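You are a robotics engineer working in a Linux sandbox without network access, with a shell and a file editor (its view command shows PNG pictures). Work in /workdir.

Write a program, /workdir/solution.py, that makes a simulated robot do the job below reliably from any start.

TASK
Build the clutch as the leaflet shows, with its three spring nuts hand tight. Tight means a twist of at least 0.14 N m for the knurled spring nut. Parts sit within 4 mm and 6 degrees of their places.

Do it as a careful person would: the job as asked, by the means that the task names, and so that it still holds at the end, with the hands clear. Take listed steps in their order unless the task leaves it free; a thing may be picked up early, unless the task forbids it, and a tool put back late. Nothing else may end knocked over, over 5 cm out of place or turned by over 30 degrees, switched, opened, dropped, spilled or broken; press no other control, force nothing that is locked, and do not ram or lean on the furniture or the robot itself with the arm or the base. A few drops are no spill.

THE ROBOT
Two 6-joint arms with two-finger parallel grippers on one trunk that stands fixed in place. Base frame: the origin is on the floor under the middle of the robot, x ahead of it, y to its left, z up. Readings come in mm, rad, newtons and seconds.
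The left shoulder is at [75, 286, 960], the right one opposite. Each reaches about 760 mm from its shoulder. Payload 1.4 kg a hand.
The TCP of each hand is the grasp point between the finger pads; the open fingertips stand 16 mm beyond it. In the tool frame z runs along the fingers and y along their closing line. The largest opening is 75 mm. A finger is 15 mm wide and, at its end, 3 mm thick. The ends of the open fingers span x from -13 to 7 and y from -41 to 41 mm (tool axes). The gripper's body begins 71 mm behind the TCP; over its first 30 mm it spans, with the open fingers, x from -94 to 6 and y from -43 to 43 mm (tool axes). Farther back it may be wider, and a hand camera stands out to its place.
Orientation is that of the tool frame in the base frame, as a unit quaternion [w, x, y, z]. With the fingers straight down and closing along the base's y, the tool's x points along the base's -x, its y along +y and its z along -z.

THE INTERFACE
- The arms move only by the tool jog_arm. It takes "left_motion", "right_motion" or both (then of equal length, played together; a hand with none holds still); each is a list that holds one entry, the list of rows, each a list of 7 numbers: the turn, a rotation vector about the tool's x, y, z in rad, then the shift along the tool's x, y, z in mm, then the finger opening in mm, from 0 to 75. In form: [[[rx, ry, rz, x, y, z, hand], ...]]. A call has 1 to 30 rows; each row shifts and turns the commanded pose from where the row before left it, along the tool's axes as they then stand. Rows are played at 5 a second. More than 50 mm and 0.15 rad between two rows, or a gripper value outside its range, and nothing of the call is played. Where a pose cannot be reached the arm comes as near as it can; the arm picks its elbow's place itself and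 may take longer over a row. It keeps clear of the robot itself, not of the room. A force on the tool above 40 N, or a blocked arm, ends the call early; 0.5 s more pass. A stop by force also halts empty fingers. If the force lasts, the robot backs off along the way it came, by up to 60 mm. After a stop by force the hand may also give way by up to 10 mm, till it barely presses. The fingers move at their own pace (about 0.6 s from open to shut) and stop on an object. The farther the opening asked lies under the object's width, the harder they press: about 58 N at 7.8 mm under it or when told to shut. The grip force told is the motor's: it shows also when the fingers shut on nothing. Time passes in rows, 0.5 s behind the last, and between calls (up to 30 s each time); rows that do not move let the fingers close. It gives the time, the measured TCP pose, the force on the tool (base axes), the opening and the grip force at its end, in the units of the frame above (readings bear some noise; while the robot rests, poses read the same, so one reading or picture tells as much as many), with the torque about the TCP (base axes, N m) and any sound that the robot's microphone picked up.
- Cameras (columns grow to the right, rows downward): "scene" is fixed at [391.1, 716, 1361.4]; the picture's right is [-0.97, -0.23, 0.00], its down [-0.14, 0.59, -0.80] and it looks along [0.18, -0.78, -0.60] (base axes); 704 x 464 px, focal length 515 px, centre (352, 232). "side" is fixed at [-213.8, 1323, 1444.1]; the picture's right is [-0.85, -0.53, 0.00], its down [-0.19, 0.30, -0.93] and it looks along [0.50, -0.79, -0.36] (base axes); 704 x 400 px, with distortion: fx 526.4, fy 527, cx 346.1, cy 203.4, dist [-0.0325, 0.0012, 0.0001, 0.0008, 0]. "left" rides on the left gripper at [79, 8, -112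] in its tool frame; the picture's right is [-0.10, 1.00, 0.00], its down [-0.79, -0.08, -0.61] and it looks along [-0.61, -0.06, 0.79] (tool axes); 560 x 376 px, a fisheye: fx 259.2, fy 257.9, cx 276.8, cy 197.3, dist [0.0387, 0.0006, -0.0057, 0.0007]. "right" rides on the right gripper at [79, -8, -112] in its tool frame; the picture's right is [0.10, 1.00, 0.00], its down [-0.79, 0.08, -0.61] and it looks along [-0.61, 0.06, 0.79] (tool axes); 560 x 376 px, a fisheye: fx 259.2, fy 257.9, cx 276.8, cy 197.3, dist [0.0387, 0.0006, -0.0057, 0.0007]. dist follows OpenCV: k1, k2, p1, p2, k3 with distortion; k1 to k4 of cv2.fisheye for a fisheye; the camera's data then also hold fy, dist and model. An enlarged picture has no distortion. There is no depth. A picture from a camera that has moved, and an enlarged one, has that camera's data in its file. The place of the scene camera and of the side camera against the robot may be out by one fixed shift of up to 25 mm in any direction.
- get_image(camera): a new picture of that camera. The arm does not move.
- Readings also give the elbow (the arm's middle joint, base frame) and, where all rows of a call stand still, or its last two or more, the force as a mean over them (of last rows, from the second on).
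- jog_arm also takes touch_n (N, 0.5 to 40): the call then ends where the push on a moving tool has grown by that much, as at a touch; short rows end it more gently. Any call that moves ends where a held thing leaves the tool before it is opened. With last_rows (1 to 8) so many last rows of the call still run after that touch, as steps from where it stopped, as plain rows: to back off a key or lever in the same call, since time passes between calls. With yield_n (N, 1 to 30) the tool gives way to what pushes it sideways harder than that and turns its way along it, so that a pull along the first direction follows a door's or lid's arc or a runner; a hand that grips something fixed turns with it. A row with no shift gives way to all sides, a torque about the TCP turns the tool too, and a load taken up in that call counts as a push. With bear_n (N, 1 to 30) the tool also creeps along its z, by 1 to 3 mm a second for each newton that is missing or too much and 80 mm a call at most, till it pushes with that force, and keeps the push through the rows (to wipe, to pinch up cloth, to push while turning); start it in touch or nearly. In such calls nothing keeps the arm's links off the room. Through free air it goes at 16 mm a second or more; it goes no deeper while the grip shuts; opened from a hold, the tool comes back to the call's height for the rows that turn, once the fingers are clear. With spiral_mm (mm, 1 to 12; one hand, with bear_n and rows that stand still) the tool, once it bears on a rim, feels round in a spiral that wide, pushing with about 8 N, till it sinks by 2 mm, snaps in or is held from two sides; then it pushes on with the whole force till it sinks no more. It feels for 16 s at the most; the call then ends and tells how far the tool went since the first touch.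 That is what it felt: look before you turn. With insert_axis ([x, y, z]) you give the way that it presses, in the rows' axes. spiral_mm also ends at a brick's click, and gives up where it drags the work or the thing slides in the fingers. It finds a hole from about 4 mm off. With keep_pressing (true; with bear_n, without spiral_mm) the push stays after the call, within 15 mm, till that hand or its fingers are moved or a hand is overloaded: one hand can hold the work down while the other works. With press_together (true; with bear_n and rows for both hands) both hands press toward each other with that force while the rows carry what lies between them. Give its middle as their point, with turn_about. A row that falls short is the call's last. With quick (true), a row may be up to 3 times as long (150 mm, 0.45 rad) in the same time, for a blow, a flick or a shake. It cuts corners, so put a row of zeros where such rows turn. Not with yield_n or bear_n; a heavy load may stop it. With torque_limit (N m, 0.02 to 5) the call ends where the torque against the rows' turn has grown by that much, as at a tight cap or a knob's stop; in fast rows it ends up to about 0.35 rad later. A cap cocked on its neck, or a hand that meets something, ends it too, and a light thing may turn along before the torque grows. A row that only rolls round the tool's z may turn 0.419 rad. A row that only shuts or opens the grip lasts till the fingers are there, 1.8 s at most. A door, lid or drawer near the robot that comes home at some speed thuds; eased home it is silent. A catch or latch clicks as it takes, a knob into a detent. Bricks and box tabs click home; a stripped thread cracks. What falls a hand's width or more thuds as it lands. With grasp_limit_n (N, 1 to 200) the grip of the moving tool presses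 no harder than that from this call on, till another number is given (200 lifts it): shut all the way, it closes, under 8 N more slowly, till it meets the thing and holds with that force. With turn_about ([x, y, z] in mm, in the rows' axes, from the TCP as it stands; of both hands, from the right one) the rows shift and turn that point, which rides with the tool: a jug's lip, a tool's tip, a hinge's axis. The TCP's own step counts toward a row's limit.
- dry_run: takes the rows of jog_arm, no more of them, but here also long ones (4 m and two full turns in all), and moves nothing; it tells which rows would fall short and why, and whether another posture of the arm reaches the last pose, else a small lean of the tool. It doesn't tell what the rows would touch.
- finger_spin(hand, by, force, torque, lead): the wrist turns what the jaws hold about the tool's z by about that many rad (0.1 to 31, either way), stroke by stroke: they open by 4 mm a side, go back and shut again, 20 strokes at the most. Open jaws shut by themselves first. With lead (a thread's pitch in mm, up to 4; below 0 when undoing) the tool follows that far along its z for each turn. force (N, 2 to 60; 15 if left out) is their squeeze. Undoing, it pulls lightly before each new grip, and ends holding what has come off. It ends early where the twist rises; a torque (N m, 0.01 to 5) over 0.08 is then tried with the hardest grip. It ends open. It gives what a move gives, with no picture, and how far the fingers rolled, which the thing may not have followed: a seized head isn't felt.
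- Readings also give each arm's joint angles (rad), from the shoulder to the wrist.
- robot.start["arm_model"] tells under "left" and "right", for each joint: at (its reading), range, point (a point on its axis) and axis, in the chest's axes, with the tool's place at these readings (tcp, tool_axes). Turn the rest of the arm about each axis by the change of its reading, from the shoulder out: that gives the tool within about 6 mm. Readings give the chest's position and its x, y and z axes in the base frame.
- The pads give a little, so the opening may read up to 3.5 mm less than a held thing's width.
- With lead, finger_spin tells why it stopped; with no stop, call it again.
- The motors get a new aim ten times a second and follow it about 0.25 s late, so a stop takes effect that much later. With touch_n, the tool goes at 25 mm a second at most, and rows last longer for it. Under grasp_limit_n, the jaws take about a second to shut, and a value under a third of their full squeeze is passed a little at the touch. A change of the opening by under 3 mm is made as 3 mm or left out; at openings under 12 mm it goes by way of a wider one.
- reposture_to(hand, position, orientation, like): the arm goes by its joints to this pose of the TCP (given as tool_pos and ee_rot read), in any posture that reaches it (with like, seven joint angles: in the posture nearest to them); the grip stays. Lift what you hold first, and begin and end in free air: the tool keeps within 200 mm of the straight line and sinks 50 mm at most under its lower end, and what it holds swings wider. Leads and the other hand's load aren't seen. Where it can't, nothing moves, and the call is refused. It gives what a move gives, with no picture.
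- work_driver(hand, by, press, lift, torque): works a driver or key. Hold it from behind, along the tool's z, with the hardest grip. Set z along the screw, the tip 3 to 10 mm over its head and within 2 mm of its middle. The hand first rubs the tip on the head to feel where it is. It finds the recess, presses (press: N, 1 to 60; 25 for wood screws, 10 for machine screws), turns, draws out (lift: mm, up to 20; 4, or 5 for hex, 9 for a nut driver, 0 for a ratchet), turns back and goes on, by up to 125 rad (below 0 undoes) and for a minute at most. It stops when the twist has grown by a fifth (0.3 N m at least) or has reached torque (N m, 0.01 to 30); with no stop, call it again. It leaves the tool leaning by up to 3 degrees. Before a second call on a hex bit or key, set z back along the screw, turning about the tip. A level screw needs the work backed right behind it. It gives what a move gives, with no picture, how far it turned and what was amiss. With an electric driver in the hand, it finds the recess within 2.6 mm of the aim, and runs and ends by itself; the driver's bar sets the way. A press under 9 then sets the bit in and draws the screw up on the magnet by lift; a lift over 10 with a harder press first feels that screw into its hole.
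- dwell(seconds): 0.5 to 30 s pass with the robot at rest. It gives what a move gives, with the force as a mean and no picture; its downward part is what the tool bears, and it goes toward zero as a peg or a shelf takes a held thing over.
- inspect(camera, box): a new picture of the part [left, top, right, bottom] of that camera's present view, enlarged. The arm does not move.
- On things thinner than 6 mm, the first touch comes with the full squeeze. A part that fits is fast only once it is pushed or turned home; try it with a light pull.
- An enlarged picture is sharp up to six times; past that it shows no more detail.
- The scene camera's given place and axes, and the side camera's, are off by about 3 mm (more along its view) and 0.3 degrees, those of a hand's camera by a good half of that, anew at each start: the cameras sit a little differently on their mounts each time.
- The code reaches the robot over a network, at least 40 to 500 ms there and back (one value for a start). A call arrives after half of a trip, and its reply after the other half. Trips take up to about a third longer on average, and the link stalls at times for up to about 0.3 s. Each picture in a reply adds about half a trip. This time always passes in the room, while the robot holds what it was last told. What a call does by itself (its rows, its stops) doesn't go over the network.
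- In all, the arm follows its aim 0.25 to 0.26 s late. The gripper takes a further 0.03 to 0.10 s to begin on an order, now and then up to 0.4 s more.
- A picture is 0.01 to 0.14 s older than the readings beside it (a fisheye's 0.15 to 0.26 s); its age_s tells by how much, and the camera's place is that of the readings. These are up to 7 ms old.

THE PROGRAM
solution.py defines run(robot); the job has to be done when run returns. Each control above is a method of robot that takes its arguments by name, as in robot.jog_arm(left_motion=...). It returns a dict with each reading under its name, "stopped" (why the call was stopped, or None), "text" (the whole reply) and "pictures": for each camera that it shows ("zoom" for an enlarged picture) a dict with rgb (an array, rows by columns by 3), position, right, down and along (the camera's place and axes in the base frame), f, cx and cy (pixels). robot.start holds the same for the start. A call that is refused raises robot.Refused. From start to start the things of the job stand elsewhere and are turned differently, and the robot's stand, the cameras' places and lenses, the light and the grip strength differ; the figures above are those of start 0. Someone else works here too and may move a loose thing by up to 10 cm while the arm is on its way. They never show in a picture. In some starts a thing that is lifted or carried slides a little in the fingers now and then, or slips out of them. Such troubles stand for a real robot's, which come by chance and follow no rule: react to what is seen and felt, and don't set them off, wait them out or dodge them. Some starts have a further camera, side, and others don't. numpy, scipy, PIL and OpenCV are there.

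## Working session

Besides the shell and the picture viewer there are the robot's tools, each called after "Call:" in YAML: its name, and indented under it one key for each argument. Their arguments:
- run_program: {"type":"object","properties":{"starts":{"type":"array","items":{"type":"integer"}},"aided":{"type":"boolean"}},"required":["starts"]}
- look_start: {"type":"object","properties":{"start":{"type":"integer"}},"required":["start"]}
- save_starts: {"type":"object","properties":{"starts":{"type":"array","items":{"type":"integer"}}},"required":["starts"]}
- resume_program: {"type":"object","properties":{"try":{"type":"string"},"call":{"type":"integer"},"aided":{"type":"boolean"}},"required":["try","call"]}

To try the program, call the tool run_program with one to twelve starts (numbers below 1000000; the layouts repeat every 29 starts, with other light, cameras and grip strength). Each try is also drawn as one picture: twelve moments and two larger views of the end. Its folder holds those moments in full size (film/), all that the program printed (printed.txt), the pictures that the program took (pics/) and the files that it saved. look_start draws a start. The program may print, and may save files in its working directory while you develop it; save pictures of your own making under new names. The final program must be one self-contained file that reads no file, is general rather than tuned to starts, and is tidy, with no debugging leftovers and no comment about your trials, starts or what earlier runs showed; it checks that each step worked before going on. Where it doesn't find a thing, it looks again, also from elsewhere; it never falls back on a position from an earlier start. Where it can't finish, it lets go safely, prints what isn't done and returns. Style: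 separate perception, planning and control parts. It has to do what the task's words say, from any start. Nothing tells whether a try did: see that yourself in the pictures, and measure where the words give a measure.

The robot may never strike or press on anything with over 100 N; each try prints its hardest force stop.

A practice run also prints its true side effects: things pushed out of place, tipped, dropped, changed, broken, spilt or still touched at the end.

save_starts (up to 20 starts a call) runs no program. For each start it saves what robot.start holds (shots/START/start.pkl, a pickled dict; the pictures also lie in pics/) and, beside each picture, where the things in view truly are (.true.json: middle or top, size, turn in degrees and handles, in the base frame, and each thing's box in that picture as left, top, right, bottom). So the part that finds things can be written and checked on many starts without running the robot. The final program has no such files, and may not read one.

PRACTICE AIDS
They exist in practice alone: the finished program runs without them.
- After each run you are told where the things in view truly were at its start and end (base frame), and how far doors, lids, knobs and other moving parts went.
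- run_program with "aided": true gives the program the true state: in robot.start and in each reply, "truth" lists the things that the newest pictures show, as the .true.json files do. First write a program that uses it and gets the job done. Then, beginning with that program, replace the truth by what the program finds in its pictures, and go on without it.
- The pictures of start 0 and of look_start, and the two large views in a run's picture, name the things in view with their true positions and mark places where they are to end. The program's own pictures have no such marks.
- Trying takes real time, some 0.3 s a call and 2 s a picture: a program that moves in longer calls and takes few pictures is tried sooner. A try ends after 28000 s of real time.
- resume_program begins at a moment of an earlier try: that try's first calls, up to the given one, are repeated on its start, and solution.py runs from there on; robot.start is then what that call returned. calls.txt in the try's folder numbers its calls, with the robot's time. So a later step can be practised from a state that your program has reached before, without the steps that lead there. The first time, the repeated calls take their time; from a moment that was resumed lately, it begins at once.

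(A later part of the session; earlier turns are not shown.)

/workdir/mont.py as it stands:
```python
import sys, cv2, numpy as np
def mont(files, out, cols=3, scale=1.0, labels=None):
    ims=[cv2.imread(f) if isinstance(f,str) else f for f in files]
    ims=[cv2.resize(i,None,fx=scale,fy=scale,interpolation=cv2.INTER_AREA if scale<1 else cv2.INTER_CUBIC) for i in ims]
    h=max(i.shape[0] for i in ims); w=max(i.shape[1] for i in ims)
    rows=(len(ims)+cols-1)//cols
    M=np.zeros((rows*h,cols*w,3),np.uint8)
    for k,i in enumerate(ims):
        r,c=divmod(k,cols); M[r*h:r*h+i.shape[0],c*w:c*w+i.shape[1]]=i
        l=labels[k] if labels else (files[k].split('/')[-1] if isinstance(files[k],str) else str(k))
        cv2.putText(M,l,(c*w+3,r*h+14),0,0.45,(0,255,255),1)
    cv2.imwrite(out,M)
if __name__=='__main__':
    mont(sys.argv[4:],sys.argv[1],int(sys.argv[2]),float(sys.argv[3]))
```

View /workdir/runs/035_start2055/film.png

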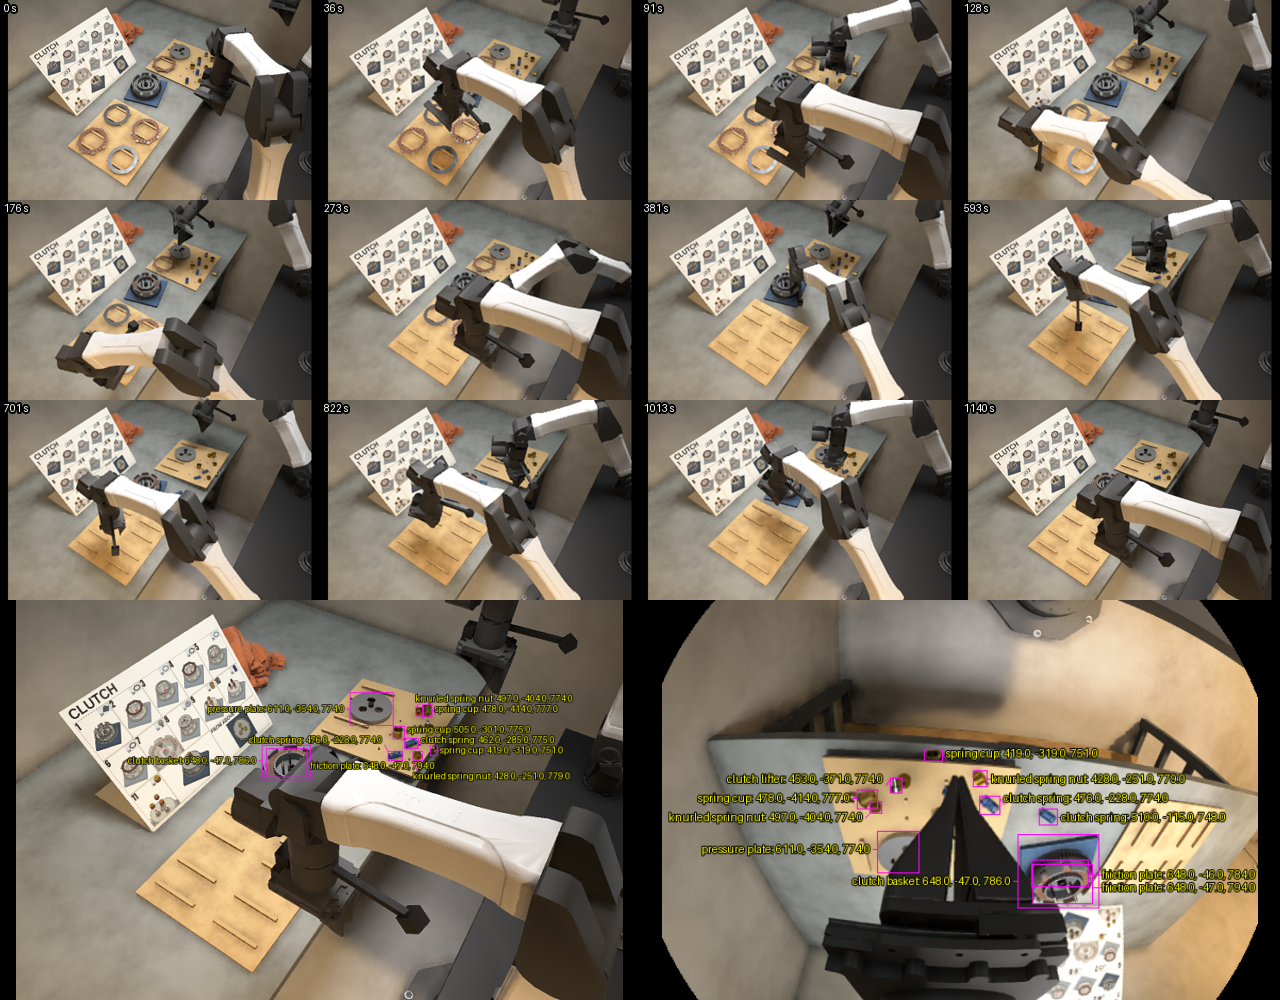

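```bash
cd /workdir && ls runs/035_start2055/pics/*.png | wc -l; cat runs/035_start2055/pics/$(ls runs/035_start2055/pics | grep json | sed -n 100p) | head -c 600; echo; awk '$2>540 && $2<680' runs/035_start2055/calls.txt | awk '{printf "%s:%s%s ", $1,$2,substr($4,1,1)}'; echo; ls runs/035_start2055/pics/*.png | xargs -n1 basename | sed 's/_zoom.png//' | sort -n | tr '\n' ' '; grep -n "class Tray" -A42 src/b_shapes.py; grep -n "^LIFTER\|^PARTS_TRAY" -A3 src/b_shapes.py
```

```text
337
{"position": [504.7, -96.5, 877.5], "right": [-0.6283, 0.775, -0.0678], "down": [-0.0512, 0.0459, 0.9977], "along": [0.7763, 0.6303, 0.0109], "f": 349.7, "cx": 467.6, "cy": 500.3, "age_s": 0.224}
325:541.3j 326:542.5j 327:542.9i 328:544.0i 329:545.9i 330:547.9i 331:549.8i 332:551.9i 333:554.0i 334:556.6j 335:556.9i 336:558.0i 337:560.2i 338:561.9i 339:563.8i 340:565.6i 341:567.8i 342:569.8i 343:571.1i 344:577.8j 345:578.1i 346:579.1i 347:582.6i 348:583.5i 349:584.8i 350:586.1i 351:593.3j 352:593.7i 353:594.9i 354:597.1i 355:598.9i 356:600.8i 357:602.6i 358:604.7i 359:606.6i 360:611.8j 361:612.2i 362:612.9i 363:613.8i 364:619.5j 365:619.8i 366:620.5i 367:621.5i 368:628.9j 369:631.0j 370:631.3i 371:632.1i 372:637.1j 373:641.0j 374:641.4i 375:642.2i 376:645.6j 377:646.0i 378:646.8i 379:651.5j 380:657.8j 381:658.1i 382:664.5j 383:664.8i 384:665.5i 385:671.1j 386:671.4i 387:676.1j 388:676.5i 
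000_left.png 000_right.png 000_scene.png 000_side.png 001 002 003_scene.png 004 008 011 013 016 017 018 019 020 022 023 025 026 031 033 036 039 040 041 042 044 045 046 047 049 050 051 052 054 056 057 059 062 063 066 068 073 081 087 088 105 106 110 112 118 119 121 122 127 129 133 138 142 143 153 154 159 160 166 167 169 170 174 176 183 195 198 200 213 214 215 220 221 223 224 227 229 234 247 251 253 266 267 268 274 275 277 278 280 282 289 296 301 302 309 310 313 314 320 321 323 324 326 328 333 346 348 349 352 354 359 362 369 372 373 374 375 376 377 378 380 381 382 383 385 386 387 388 389 391 392 393 394 395 396 399 400 401 402 403 404 405 406 408 409 410 412 413 414 418 419 422 423 425 426 429 432 433 435 437 439 440 441 442 444 445 446 447 448 451 452 453 454 455 457 458 459 460 461 463 464 465 467 468 472 473 474 475 478 479 481 483 485 486 488 490 494 495 496 497 498 500 501 502 503 505 506 507 509 510 511 513 514 515 516 517 519 520 521 523 524 527 528 531 533 534 535 537 539 540 542 543 544 547 549 550 551 552 553 554 556 558 559 560 561 563 564 565 566 569 570 571 573 574 576 578 581 583 584 587 588 590 591 592 595 596 597 598 599 600 602 603 604 605 606 607 609 610 611 612 613 615 616 618 619 622 623 625 627 630 632 633 634 635 636 639 640 642 644 645 646 649 650 651 652 654 655 656 658 659 660 661 662 664 665 667 668 670 671 673 674 675 677 680 681 685 687 688 689 690 381:class Tray(Shape):
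382-    """A square board with a pair of rails at each rest for a plate, and with pegs (x, y, radius, top)."""
383-
384-    HALF = 145.0
385-
386-    def __init__(self, name, period, rests, pegs):
387-        super().__init__(name, 21.0, 206.0, period)
388-        self.rests = np.array([(x, y, 18.0) for x, y in rests])
389-        self.box((0, 0), self.HALF, self.HALF, 0, 9, 4.0)
390-        for (x, y), side in itertools.product(rests, (-31, 31)):
391-            self.box((x, y + side), 50, 4, 9, 18, 5.0)
392-        for x, y, r, top in pegs:
393-            self.arc(r, top, 1, 1, int(3 * r), centre=(x, y, 0))
394-            self.cylinder(r, 9, top, 3, (x, y, 0))
395-            self.solid(0, r, 9, top, (x, y, 0))
396-
397-    def hides(self, points, eye):
398-        """Only what stands in a socket is hidden."""
399-        hidden = np.zeros(len(points), bool)
400-        for centre, _, r, _, top, _ in self.solids:
401-            hidden |= (np.linalg.norm(points[:, :2] - centre[:2], axis=1) < r - 3.0) & (points[:, 2] < top)
402-        return hidden
403-
404-
405-PLATE_TRAY = Tray("plate tray", np.pi, list(itertools.product((-75, 75), (-75, 75))), [])
406-PARTS_TRAY = Tray("parts tray", 2 * np.pi, [(75, 75), (75, -75)],
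407-                  [(x, y, 2.5, 17) for x in (-115, -75, -35) for y in (100, 40, -20)] + [(-75, -105, 9.5, 20)])
408-BASKET, FRICTION, STEEL, PRESSURE = basket_shape(), friction_shape(), steel_shape(), pressure_shape()
409-LIFTER, CUP, SPRING, NUT = lifter_shape(), cup_shape(), Spring(), nut_shape()
410-LEAFLET = [FRICTION, STEEL, FRICTION, STEEL, FRICTION, LIFTER, PRESSURE, *[CUP] * 3, *[SPRING] * 3, *[NUT] * 3]
411-KINDS = list(dict.fromkeys(LEAFLET))
412-PLATES = (FRICTION, PRESSURE, STEEL)
413-
414-FINGER_END, FINGER_BACK, FINGER_FRONT = 15.5, 7.3, -3.2
415-PAD = np.array([2.0, 0.0, 11.0])
416-
417-
418-class Hand:
419-    """The gripper at one opening, in the tool's frame, as convex pieces that each want some berth."""
420-
421-    # A piece has two cross sections: z, x from and to, y from and to (for a finger: beyond its inner face).
422-    TIP = ((FINGER_END, FINGER_FRONT, FINGER_BACK, 0.0, 2.9), (-10.8, -26.0, 7.5, 0.0, 7.6))
423-    ROOT = ((-10.8, -26.0, 7.5, 0.3, 7.6), (-62.0, -85.0, 8.0, 2.5, 28.0))
406:PARTS_TRAY = Tray("parts tray", 2 * np.pi, [(75, 75), (75, -75)],
407-                  [(x, y, 2.5, 17) for x in (-115, -75, -35) for y in (100, 40, -20)] + [(-75, -105, 9.5, 20)])
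408-BASKET, FRICTION, STEEL, PRESSURE = basket_shape(), friction_shape(), steel_shape(), pressure_shape()
409:LIFTER, CUP, SPRING, NUT = lifter_shape(), cup_shape(), Spring(), nut_shape()
410-LEAFLET = [FRICTION, STEEL, FRICTION, STEEL, FRICTION, LIFTER, PRESSURE, *[CUP] * 3, *[SPRING] * 3, *[NUT] * 3]
411-KINDS = list(dict.fromkeys(LEAFLET))
412-PLATES = (FRICTION, PRESSURE, STEEL)
```

```bash
cd /workdir && awk '$2>440 && $2<545' runs/035_start2055/calls.txt | awk '{printf "%s:%s%s ", $1,$2,substr($4,1,1)}'; P=runs/035_start2055/pics; python3 mont.py tmp/m.png 4 0.55 $P/{324,326,328,333,346,348,349,352,354,359,362,369,372,373,374,380}_zoom.png
```

```text
271:440.7j 272:441.0i 273:441.8i 274:443.6j 275:445.9j 276:447.4j 277:449.9j 278:450.2i 279:450.8i 280:455.6j 281:455.9i 282:456.7i 283:464.6j 284:464.9i 285:467.2j 286:467.6i 287:469.1j 288:470.3j 289:471.6j 290:472.8j 291:473.2i 292:474.8j 293:476.2j 294:477.4j 295:478.7j 296:480.0j 297:481.3j 298:483.1j 299:484.5j 300:486.8j 301:488.8j 302:492.9j 303:493.3i 304:497.5j 305:497.9i 306:498.7i 307:506.5j 308:506.9i 309:509.2j 310:509.5i 311:511.0j 312:512.3j 313:513.6j 314:514.8j 315:515.1i 316:517.2j 317:519.9j 318:520.2i 319:522.7j 320:526.0j 321:527.2j 322:528.3r 323:533.6j 324:534.0i 325:541.3j 326:542.5j 327:542.9i 328:544.0i 
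```

View /workdir/tmp/m.png

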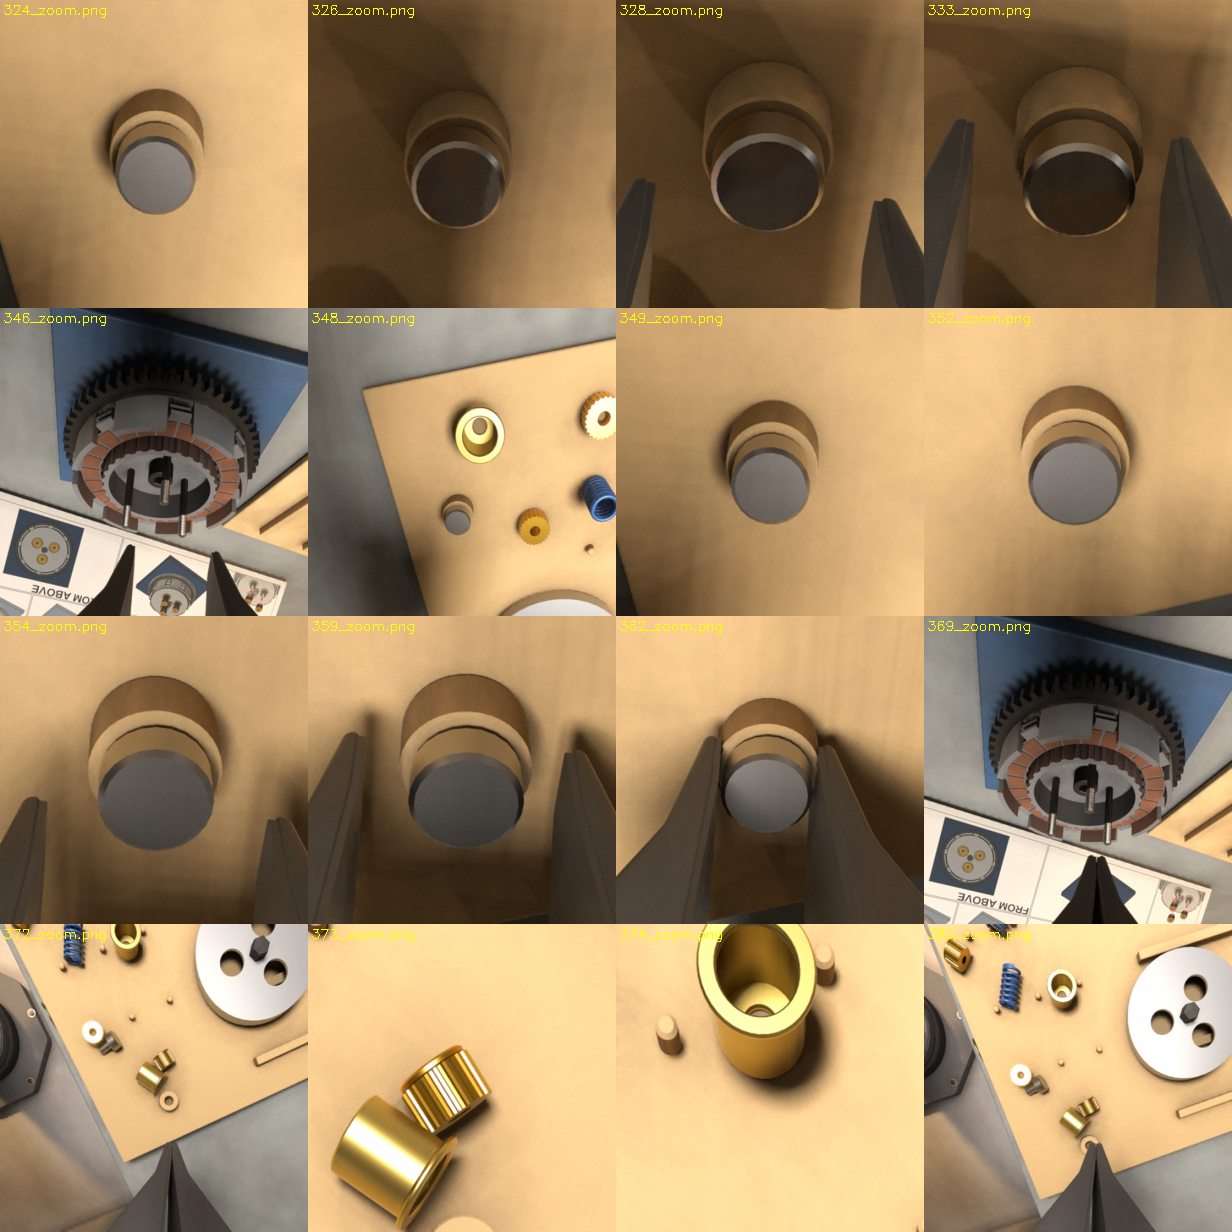

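View /workdir/runs/035_start2056/film.png

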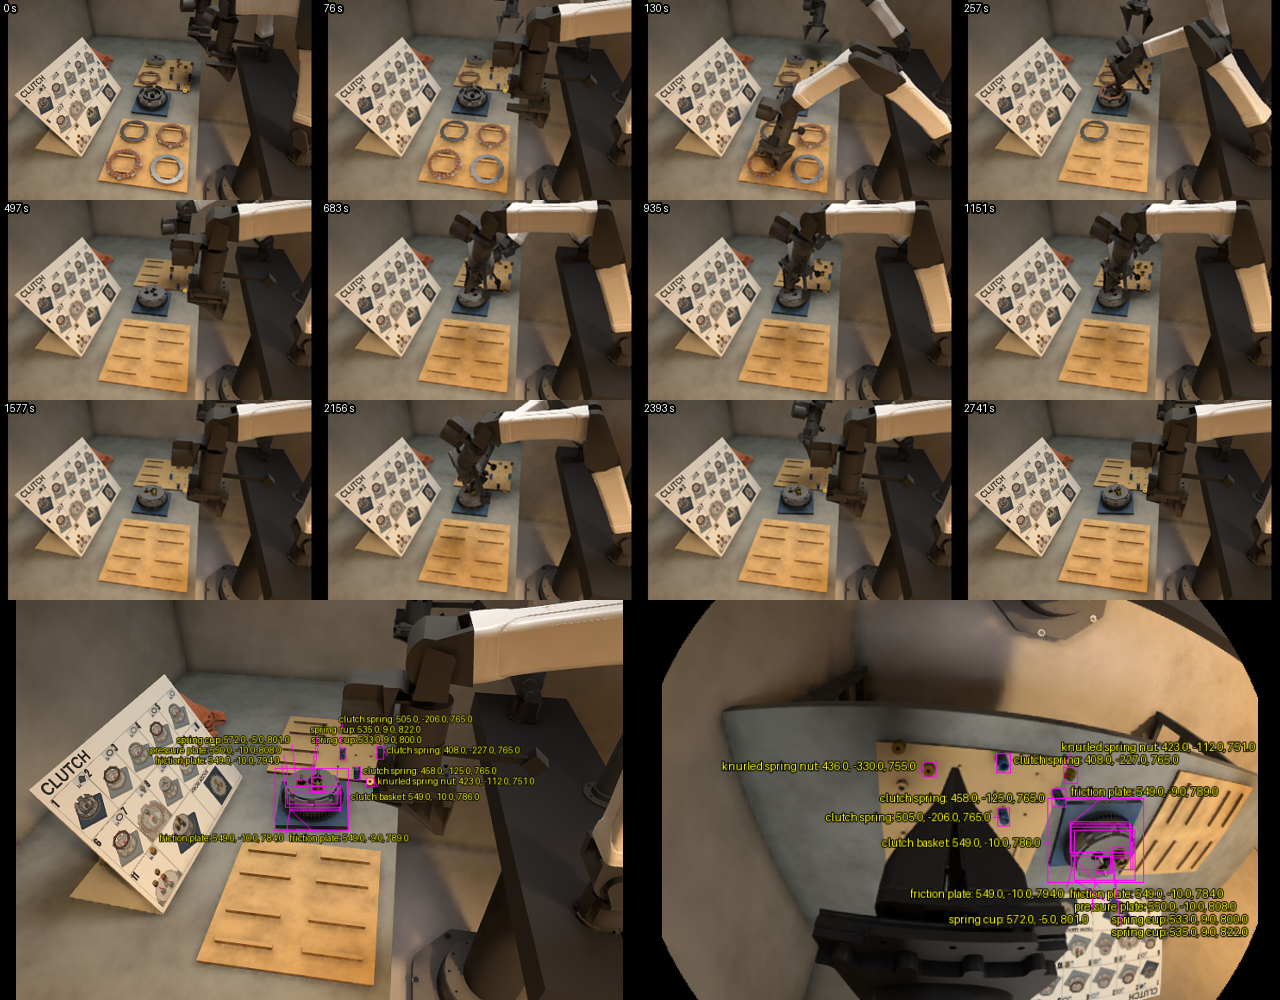

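```bash
cd /workdir; cat runs/03[024]*/log.txt runs/029*/log.txt | grep -E " grip [0-9]" | awk '{k=$6; d=$4-$6; n[k]++; v[k]=v[k]" "sprintf("%.1f",d)} END{for(k in n) print k, n[k], v[k]}' | python3 -c "
import sys,numpy as np
for l in sys.stdin:
    a=l.split();v=np.sort(np.array(a[2:],float));print(a[0],a[1],v[:4],np.median(v),v[-6:])"; ls runs/035_start2056/pics/*.png | xargs -n1 basename | sed 's/_zoom.png//' | sort -n | awk 'NR%6==0' | tr '\n' ' '
```

```text
15.50 164 [-2.5 -2.5 -2.4 -2.4] -0.6499999999999999 [0.  0.  0.  0.  0.  0.1]
25.00 83 [-1.1 -1.1 -1.1 -1.1] -0.5 [0.  0.  0.  0.1 0.1 0.1]
13.00 60 [-1.5 -1.5 -1.5 -1.4] -1.2 [-0.9 -0.8 -0.8 -0.6 -0.5  0.7]
18.30 82 [-1.  -1.  -1.  -0.9] -0.3 [-0.1  0.   0.   0.   0.   0. ]
13.50 95 [-3.1 -3.1 -3.1 -3. ] -2.5 [-0.8 -0.7 -0.7 -0.6 -0.3 -0.2]
002 015 022 030 043 052 059 065 074 083 093 120 136 153 172 186 208 223 239 260 276 298 311 328 352 369 396 411 428 440 460 488 515 539 557 587 618 664 682 694 725 756 768 803 825 860 894 919 943 966 998 1013 1045 1084 1117 1130 1147 1170 1182 1192 1215 1231 1271 1303 1334 1364 1378 1389 1402 1416 1425 1438 1451 1460 1472 1490 1499 1525 1569 1604 1621 1635 1646 1673 1699 1726 1751 1775 1812 1834 1850 1877 1901 1929 1968 1984 1995 2005 2017 2028 2038 2050 2064 2072 2082 2094 2104 2116 2126 2136 2150 2160 2170 2181 
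```

```bash
cd /workdir && cat > tmp/pp <<'E'
#!/bin/bash
# tmp/pp rundir from to every cols scale
python3 mont.py tmp/m.png $5 $6 $(ls $1/pics/*_zoom.png | xargs -n1 basename | sort -n | awk -F_ -v a=$2 -v b=$3 -v e=$4 -v d=$1 '$1+0>=a && $1+0<=b && (n++%e==0){print d"/pics/"$0}')
E
chmod +x tmp/pp; tmp/pp runs/035_start2056 430 700 2 7 0.36
```

```text
(no output)
```

View /workdir/tmp/m.png

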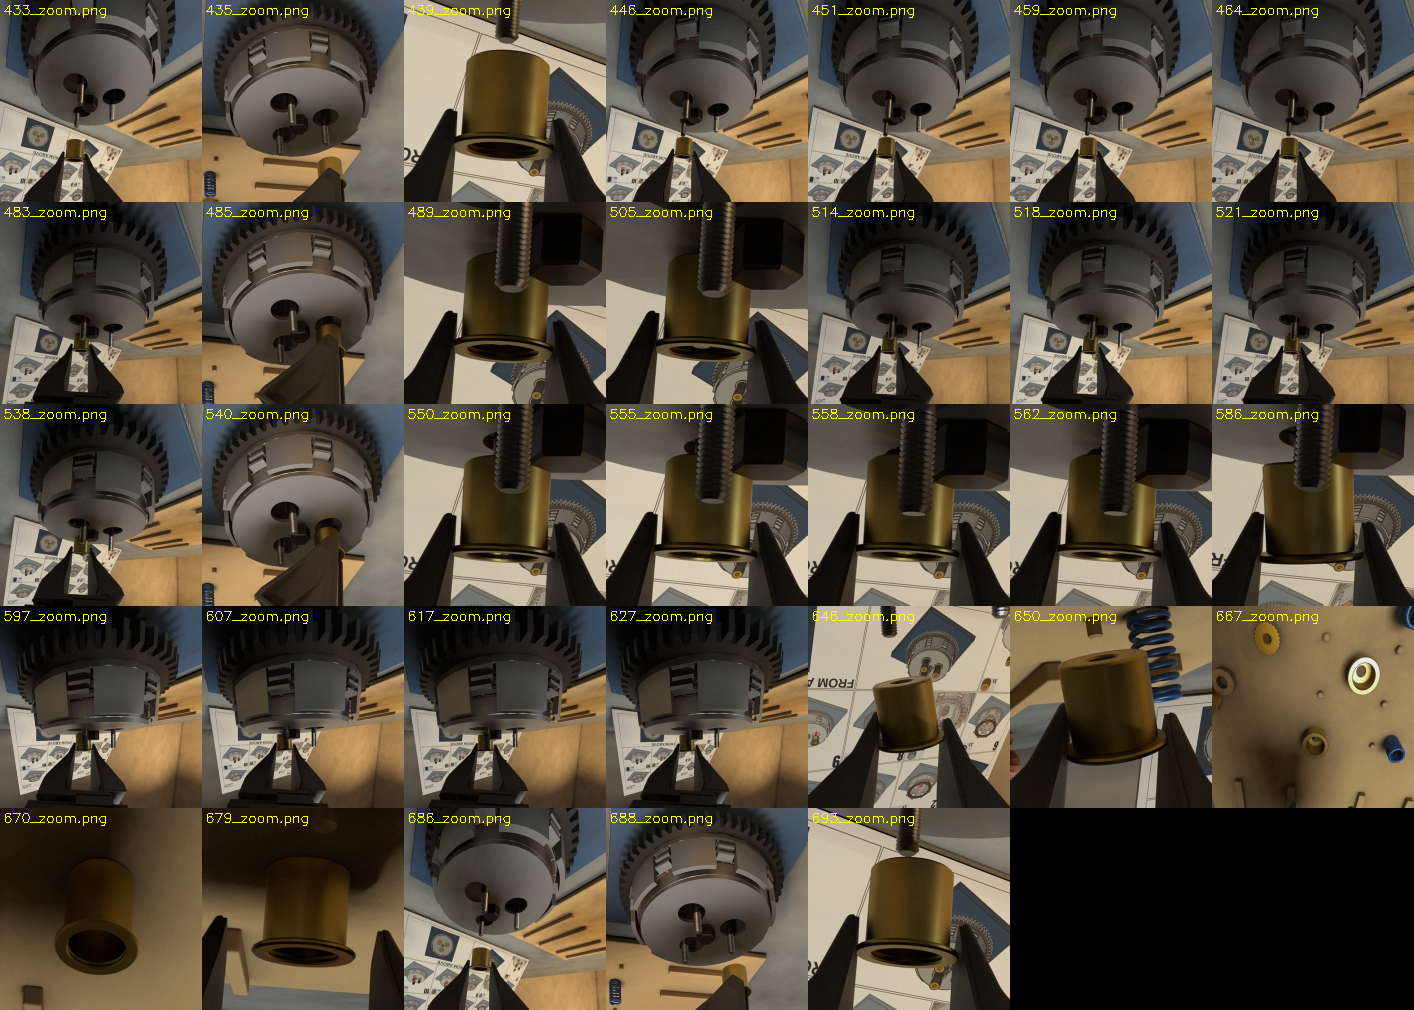

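```bash
cd /workdir && for d in runs/029* runs/03[024]*; do [ -f $d/cp/7.pkl ] || continue; echo -n "${d:14} "; sed -n '/CHECKPOINT 6/,/CHECKPOINT 7/p' $d/log.txt | grep -E "release|seated \[" | tail -2 | sed -E 's/.*(\[[^]]*\] tilt.*)/\1/' | tr '\n' ' ' | tr -s ' '; echo -n " pitch $(sed -n '/CHECKPOINT 6/,/CHECKPOINT 7/p' $d/log.txt | grep placing | tail -1| sed -E 's/.*pitch ([0-9]+).*/\1/') blk $(sed -n '/CHECKPOINT 6/,/CHECKPOINT 7/p' $d/log.txt | grep -c BLOCKED)"; echo " cups blocked: $(sed -n '/CHECKPOINT 7/,/CHECKPOINT 10/p' $d/log.txt | grep -c BLOCKED)"; done; tmp/pp runs/035_start2056 345 415 1 7 0.36
```

```text
116 [ 1.3 0.3 59.4] tilt 0.2 yaw 119.9 [-0. 0.2 55.7] tilt 0.3 yaw 120.1  pitch 45 blk 0 cups blocked: 0
117 [ 1.2 0.8 55.2] tilt 0.1 yaw 0.1 [ 1.1 -0.7 55.7] tilt 0.3 yaw -0.1  pitch 45 blk 0 cups blocked: 0
120 [ 0. -0.4 60.5] tilt 0.2 yaw 120.0 [ 0.6 -1. 56.3] tilt 0.2 yaw 119.6  pitch 65 blk 0 cups blocked: 8
125 [ 0.6 0.6 55.6] tilt 0.2 yaw -0.0 [ 1. 0.2 55.7] tilt 0.2 yaw 0.1  pitch 40 blk 2 cups blocked: 1
129 [ 0. -0.4 55.5] tilt 0.1 yaw 120.0 [ 0. -0.1 55.8] tilt 0.3 yaw 120.0  pitch 35 blk 0 cups blocked: 0
130 [-0.6 -0.1 62. ] tilt 0.1 yaw -0.0 [-0.5 0.1 55.6] tilt 0.2 yaw 0.7  pitch 45 blk 0 cups blocked: 0
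133 [-0.1 -0.8 55.3] tilt 0.2 yaw 119.9 [ 0.3 -0. 55.8] tilt 0.3 yaw 119.9  pitch 55 blk 0 cups blocked: 0
136 [ 0.4 0.3 55.5] tilt 0.1 yaw -120.0 [ 0.2 0.5 55.6] tilt 0.2 yaw -120.0  pitch 60 blk 0 cups blocked: 1
141 [-0.4 -0.4 55.5] tilt 0.3 yaw -0.0 [ 0.5 -0.6 55.6] tilt 0.2 yaw 0.1  pitch 45 blk 0 cups blocked: 0
144 [-0.1 -0.8 56.8] tilt 0.0 yaw 120.2 [ 0.8 -1.3 55.6] tilt 0.2 yaw 120.4  pitch 30 blk 0 cups blocked: 0
232 [-0.5 0.7 55.6] tilt 0.2 yaw 120.0 [-0.4 0.6 55.7] tilt 0.3 yaw 120.1  pitch 45 blk 0 cups blocked: 0
233 [ 0.7 -0.7 55.6] tilt 0.4 yaw -0.0 [ 0.6 -0.9 55.7] tilt 0.3 yaw -0.1  pitch 45 blk 0 cups blocked: 2
236 [-0.5 -0.1 55.2] tilt 0.0 yaw 119.9 [ 0.4 -0.2 56.3] tilt 0.2 yaw 119.6  pitch 65 blk 0 cups blocked: 1
241 [ 0.2 0.3 55.6] tilt 0.3 yaw 120.0 [ 0.5 -0.1 55.7] tilt 0.2 yaw 120.1  pitch 40 blk 0 cups blocked: 0
293 [ 0.1 -0.7 62.2] tilt 0.1 yaw 120.0 [ 0.1 -1.2 56.1] tilt 0.4 yaw 120.1  pitch 44 blk 0 cups blocked: 0
297 [-0.3 0.4 55.6] tilt 0.2 yaw -120.3 [-0.7 0.1 55.6] tilt 0.2 yaw -120.4  pitch 49 blk 0 cups blocked: 2
298 [-0.1 -0. 55.3] tilt 0.0 yaw -120.0 [ 0.6 -0.2 56. ] tilt 0.2 yaw -120.2  pitch 45 blk 0 cups blocked: 0
302 [-0.7 0.3 56.8] tilt 0.2 yaw 0.2 [-0.7 0. 55.8] tilt 0.3 yaw 0.6  pitch 40 blk 0 cups blocked: 2
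305 [ 0.3 0.5 63.1] tilt 0.0 yaw 119.9 [ 0.5 -0.7 56.3] tilt 0.1 yaw 119.9  pitch 45 blk 0 cups blocked: 0
306 [ 0.5 0.3 55.4] tilt 0.2 yaw 120.1 [ 0.4 0.7 55.7] tilt 0.3 yaw 120.1  pitch 50 blk 0 cups blocked: 0
308 [ 0.7 -1.2 56.2] tilt 0.5 yaw 120.2 [ 0.6 -1.4 55.6] tilt 0.3 yaw 120.2  pitch 30 blk 0 cups blocked: 0
311 [-0.1 -0. 61.2] tilt 0.0 yaw -120.1 [-0.1 0.9 55.7] tilt 0.1 yaw -120.0  pitch 45 blk 0 cups blocked: 1
312 [ 0.1 -0.6 55.2] tilt 0.3 yaw 119.9 [ 0.4 0.2 55.7] tilt 0.3 yaw 120.0  pitch 50 blk 0 cups blocked: 0
314 [-0.4 0.3 59.4] tilt 0.1 yaw 120.1 [-1.2 1.6 56.1] tilt 0.2 yaw 120.0  pitch 40 blk 0 cups blocked: 1
316 [-0.4 1.1 55.3] tilt 0.2 yaw -120.0 [-0.7 0.5 56.3] tilt 0.2 yaw -120.1  pitch 45 blk 0 cups blocked: 0
317 [ 0.6 -0.5 55.6] tilt 0.1 yaw -119.9 [ 0.1 -0.2 56. ] tilt 0.2 yaw -119.9  pitch 55 blk 0 cups blocked: 0
1478 [ 0.4 -0.7 57.1] tilt 0.1 yaw 120.1 [-0.2 -0.6 55.7] tilt 0.2 yaw 120.5  pitch 30 blk 0 cups blocked: 0
```

View /workdir/tmp/m.png

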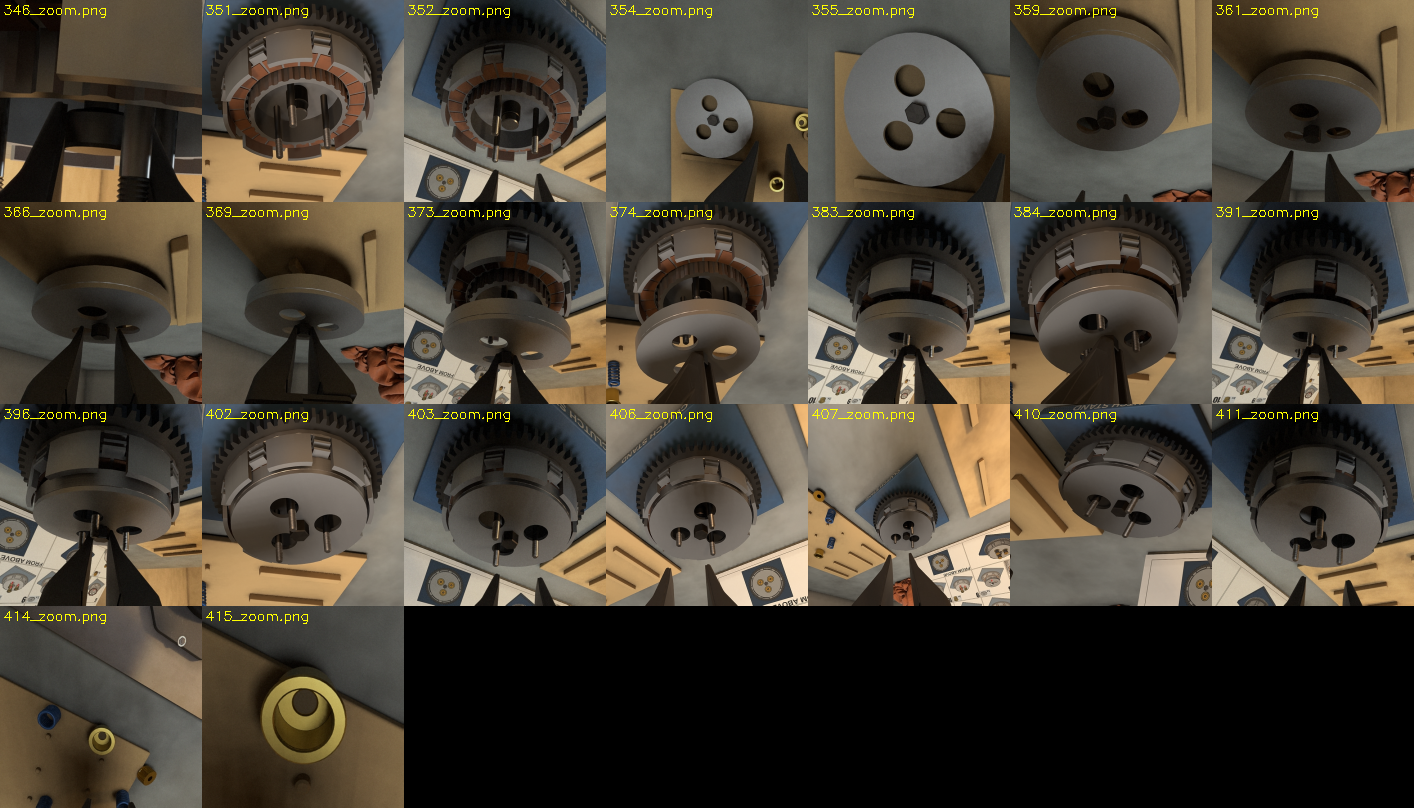

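```bash
cd /workdir && cat src/c_vision.py | sed -n 1,60p; grep -n "^def locate" -A22 src/c_vision.py; grep -n "^def pressure_shape" -A32 src/b_shapes.py;  grep -n "^def cup_shape" -A18 src/b_shapes.py; grep -n "^def lifter_shape" -A14 src/b_shapes.py; grep -n "^FLOOR\|^WALL_TOP\|^STUDS\|CUP_SEAT.*=\|TABLE_Z.*= " src/b_shapes.py src/a_geom.py; tmp/pp runs/035_start1470 380 640 2 7 0.36
```

```text
from b_shapes import *


# ======================================================================================
# PERCEPTION 1: cameras, and fitting a model's edges to a picture
# ======================================================================================
def sample(image, pixels):
    """Bilinear values of an image at an array of pixel coordinates."""
    grid = (pixels.reshape(pixels.shape[0], -1, 2) - 0.5).astype(np.float32)
    values = cv2.remap(image, grid, None, cv2.INTER_LINEAR, borderMode=cv2.BORDER_REPLICATE)
    return values.reshape(pixels.shape[:-1] + image.shape[2:])


class View:
    """A picture with its lens, the pose that was read for it and the pose that it is believed to have."""

    def __init__(self, camera, picture):
        self.camera = camera
        self.rgb = picture["rgb"]
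        self.size = np.array(self.rgb.shape[1::-1])
        axes = np.array([picture["right"], picture["down"], picture["along"]]).T
        self.read_pose = frame(picture["position"], Rotation.from_matrix(axes).as_matrix())
        self.pose = self.read_pose
        self.focal = np.array([picture["f"], picture.get("fy", picture["f"])])
        self.centre = np.array([picture["cx"], picture["cy"]])
        self.model, self.dist = picture.get("model"), picture.get("dist")
        self.blockers = []
        self.cache = {}

    @property
    def eye(self):
        return self.pose[:3, 3]

    def project(self, points, pose=None):
        q = apply(inv(self.pose if pose is None else pose), points)
        if self.model == "fisheye":
            r = np.maximum(np.hypot(q[..., 0], q[..., 1]), 1e-9)
            t = np.arctan2(r, q[..., 2])
            xy = q[..., :2] * (t * np.polyval(np.r_[self.dist[3::-1], 1], t * t) / r)[..., None]
        else:
            xy = q[..., :2] / np.maximum(q[..., 2:], 1e-3)
            if self.model:
                r2 = np.minimum((xy * xy).sum(-1, keepdims=True), 4.0)
                xy = xy * (1 + r2 * (self.dist[0] + r2 * self.dist[1]))
        return xy * self.focal + self.centre

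    def ground(self, pixel, height):
        """The point at a height (or at each of some heights) that shows at a pixel of an enlarged picture."""
        ray = self.pose[:3, :3] @ np.r_[(pixel - self.centre) / self.focal, 1.0]
        return self.eye + np.multiply.outer((height - self.eye[2]) / min(ray[2], -0.05), ray)

    def covers(self, pixels, border=3):
        return ((pixels > border) & (pixels < self.size - border)).all(-1)

    def scale_at(self, point):
        """Pixels per mm at a point."""
        return self.focal[0] / max(float((point - self.eye) @ self.pose[:3, 2]), 20.0)

    def gradients(self, blur):
        if blur not in self.cache:
212:def locate(view, shape, prior, covariance, blockers=(), guesses=None, good=1.0):
213-    """The best fit of a shape in a view, tried from its expected pose or from several guesses."""
214-    reach = 3 * np.sqrt(np.linalg.eigvalsh(covariance[:3, :3])[-1])
215-    best = Fit(prior)
216-    for guess in guesses or [prior]:
217-        starts = [guess]
218-        slid = slide(view, shape, guess, reach, blockers)[0]
219-        if norm(slid[:3, 3] - guess[:3, 3]) * view.scale_at(guess[:3, 3]) > 3:
220-            starts.insert(0, slid)
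221-        for start, stages in itertools.product(starts, (NARROW, WIDE)):
222-            fit = refine([view], shape, start, prior, covariance, blockers, stages)
223-            if fit.score > best.score:
224-                best = fit
225-            if best.score > good:
226-                break
227-        if best.score > good:
228-            break
229-    return polish(view, shape, best, prior, covariance, blockers)
230-
231-
232-def polish(view, shape, fit, prior, covariance, blockers):
233-    """The best of a fit and its lookalikes."""
234-    if not fit.count:
266:def pressure_shape():
267-    s = Shape("pressure plate", KNOB_TOP, 56.0, rad(120))
268-    s.false_turns = rad([12, -12, 24, -24])
269-    s.arc(56.1, PLATE_TOP, 1, 1, 100)
270-    s.arc(56.1, 0.0, 1, -1, 70)
271-    s.cylinder(56.1, 0.0, PLATE_TOP, 4)
272-    for hole in STUDS:
273-        s.arc(11.33, PLATE_TOP, -1, 1, 30, centre=hole)
274-        s.arc(11.33, PLATE_TOP - 3, -1, -1, 20, centre=hole)
275-    for i in range(6):
276-        a, b = rad(30 + 60 * i), rad(90 + 60 * i)
277-        face = heading((a + b) / 2)
278-        s.line(polar(KNOB_RADIUS, a, KNOB_TOP), polar(KNOB_RADIUS, b, KNOB_TOP), face, UP, 3)
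279-        s.line(polar(KNOB_RADIUS, a, PLATE_TOP), polar(KNOB_RADIUS, b, PLATE_TOP), face, face, 3)
280-        s.line(polar(KNOB_RADIUS, a, PLATE_TOP), polar(KNOB_RADIUS, a, KNOB_TOP), face, heading(a - np.pi / 6), 3)
281-    s.solid(0, 56, PLATE_TOP - 3, PLATE_TOP,
282-            keep=lambda p, margin: np.linalg.norm(p[:, None, :2] - STUDS[:, :2], axis=2).min(1) > 11.13 - margin)
283-    s.solid(43, 55.9, 0, PLATE_TOP - 3)
284-    s.solid(0, 6.5, PLATE_TOP, KNOB_TOP)
285-    return s
286-
287-
288-def turned_shape(name, profile, solids):
289-    """A round part from its outline (r, z), which runs from the underside outward, up and inward again."""
290-    profile = np.array(profile, float)
291-    s = Shape(name, profile[:, 1].max(), profile[:, 0].max())
292-    for before, (r, z), after in zip(np.roll(profile, 1, 0), profile, np.roll(profile, -1, 0)):
293-        if r > 0:
294-            a = np.linspace(0, 2 * np.pi, 36 if r > 6 else 18, endpoint=False)
295-            radial = np.c_[np.cos(a), np.sin(a), 0 * a]
296-            faces = [radial * dz - UP * dr for dr, dz in unit([(r, z) - before, after - (r, z)])]
297-            s.crease(radial * r + z * UP, np.cross(UP, radial), *faces)
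298-            if after[0] == r and after[1] > z:
312:def cup_shape():
313-    body, flange, neck, top, bore, hole, bevel = 10.52, 12.5, 20.5, 22.05, 9.37, 4.17, 0.45
314-    return turned_shape("spring cup", [(hole, 0), (body - bevel, 0), (body, bevel), (body, neck), (flange, neck),
315-                                       (flange, top), (bore, top), (bore - 0.5, 1.5), (hole, 1.5)],
316-                        [(bore, body, 0.3, top), (bore, flange, neck, top), (hole, body, 0.3, 1.5)])
317-
318-
319-def nut_shape():
320-    rim, collar, neck, top, hole, sink, bevel, ribs = 9.4, 9.05, 1.53, 13.1, 3.28, 3.77, 0.49, 9.45
321-    s = turned_shape("knurled spring nut", [(sink, 0), (collar - bevel, 0), (collar, bevel), (collar, neck),
322-                                            (rim, neck), (rim, top), (hole, top), (hole, 0.4)],
323-                     [(hole, collar, 0.3, top), (hole, rim, neck, top)])
324-    s.cylinders = []
325-    s.cylinder(ribs, neck, top, 10)
326-    return s
327-
328-
329-class Spring(Shape):
330-    """A right-handed coil whose end turns lie flatter; seen from near its axis it looks like a tube."""
305:def lifter_shape():
306-    stem, head, neck, top, tip, bevel = 3.8, 8.0, 13.3, 20.6, 1.0, 0.8
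307-    return turned_shape("clutch lifter", [(0, 0), (stem - tip, 0), (stem, tip), (stem, neck), (head, neck),
308-                                          (head, top - bevel), (head - bevel, top), (0, top)],
309-                        [(0, stem, 0.6, neck), (0, head, neck, top - 0.6)])
310-
311-
312-def cup_shape():
313-    body, flange, neck, top, bore, hole, bevel = 10.52, 12.5, 20.5, 22.05, 9.37, 4.17, 0.45
314-    return turned_shape("spring cup", [(hole, 0), (body - bevel, 0), (body, bevel), (body, neck), (flange, neck),
315-                                       (flange, top), (bore, top), (bore - 0.5, 1.5), (hole, 1.5)],
316-                        [(bore, body, 0.3, top), (bore, flange, neck, top), (hole, body, 0.3, 1.5)])
317-
318-
319-def nut_shape():
src/b_shapes.py:7:TABLE_Z = 740.0
src/b_shapes.py:9:FLOOR, HUB_TOP, WALL_TOP, BOSS_TOP, STUD_TOP = 42.0, 63.7, 65.7, 55.2, 91.5
src/b_shapes.py:10:PRESSURE_TOP, CUP_SEAT, NUT_START, NUT_SEAT = 68.85, 48.5, 88.2, 82.0
src/b_shapes.py:19:STUDS = np.array([polar(STUD_CIRCLE, a) for a in STUD_ANGLES])
```

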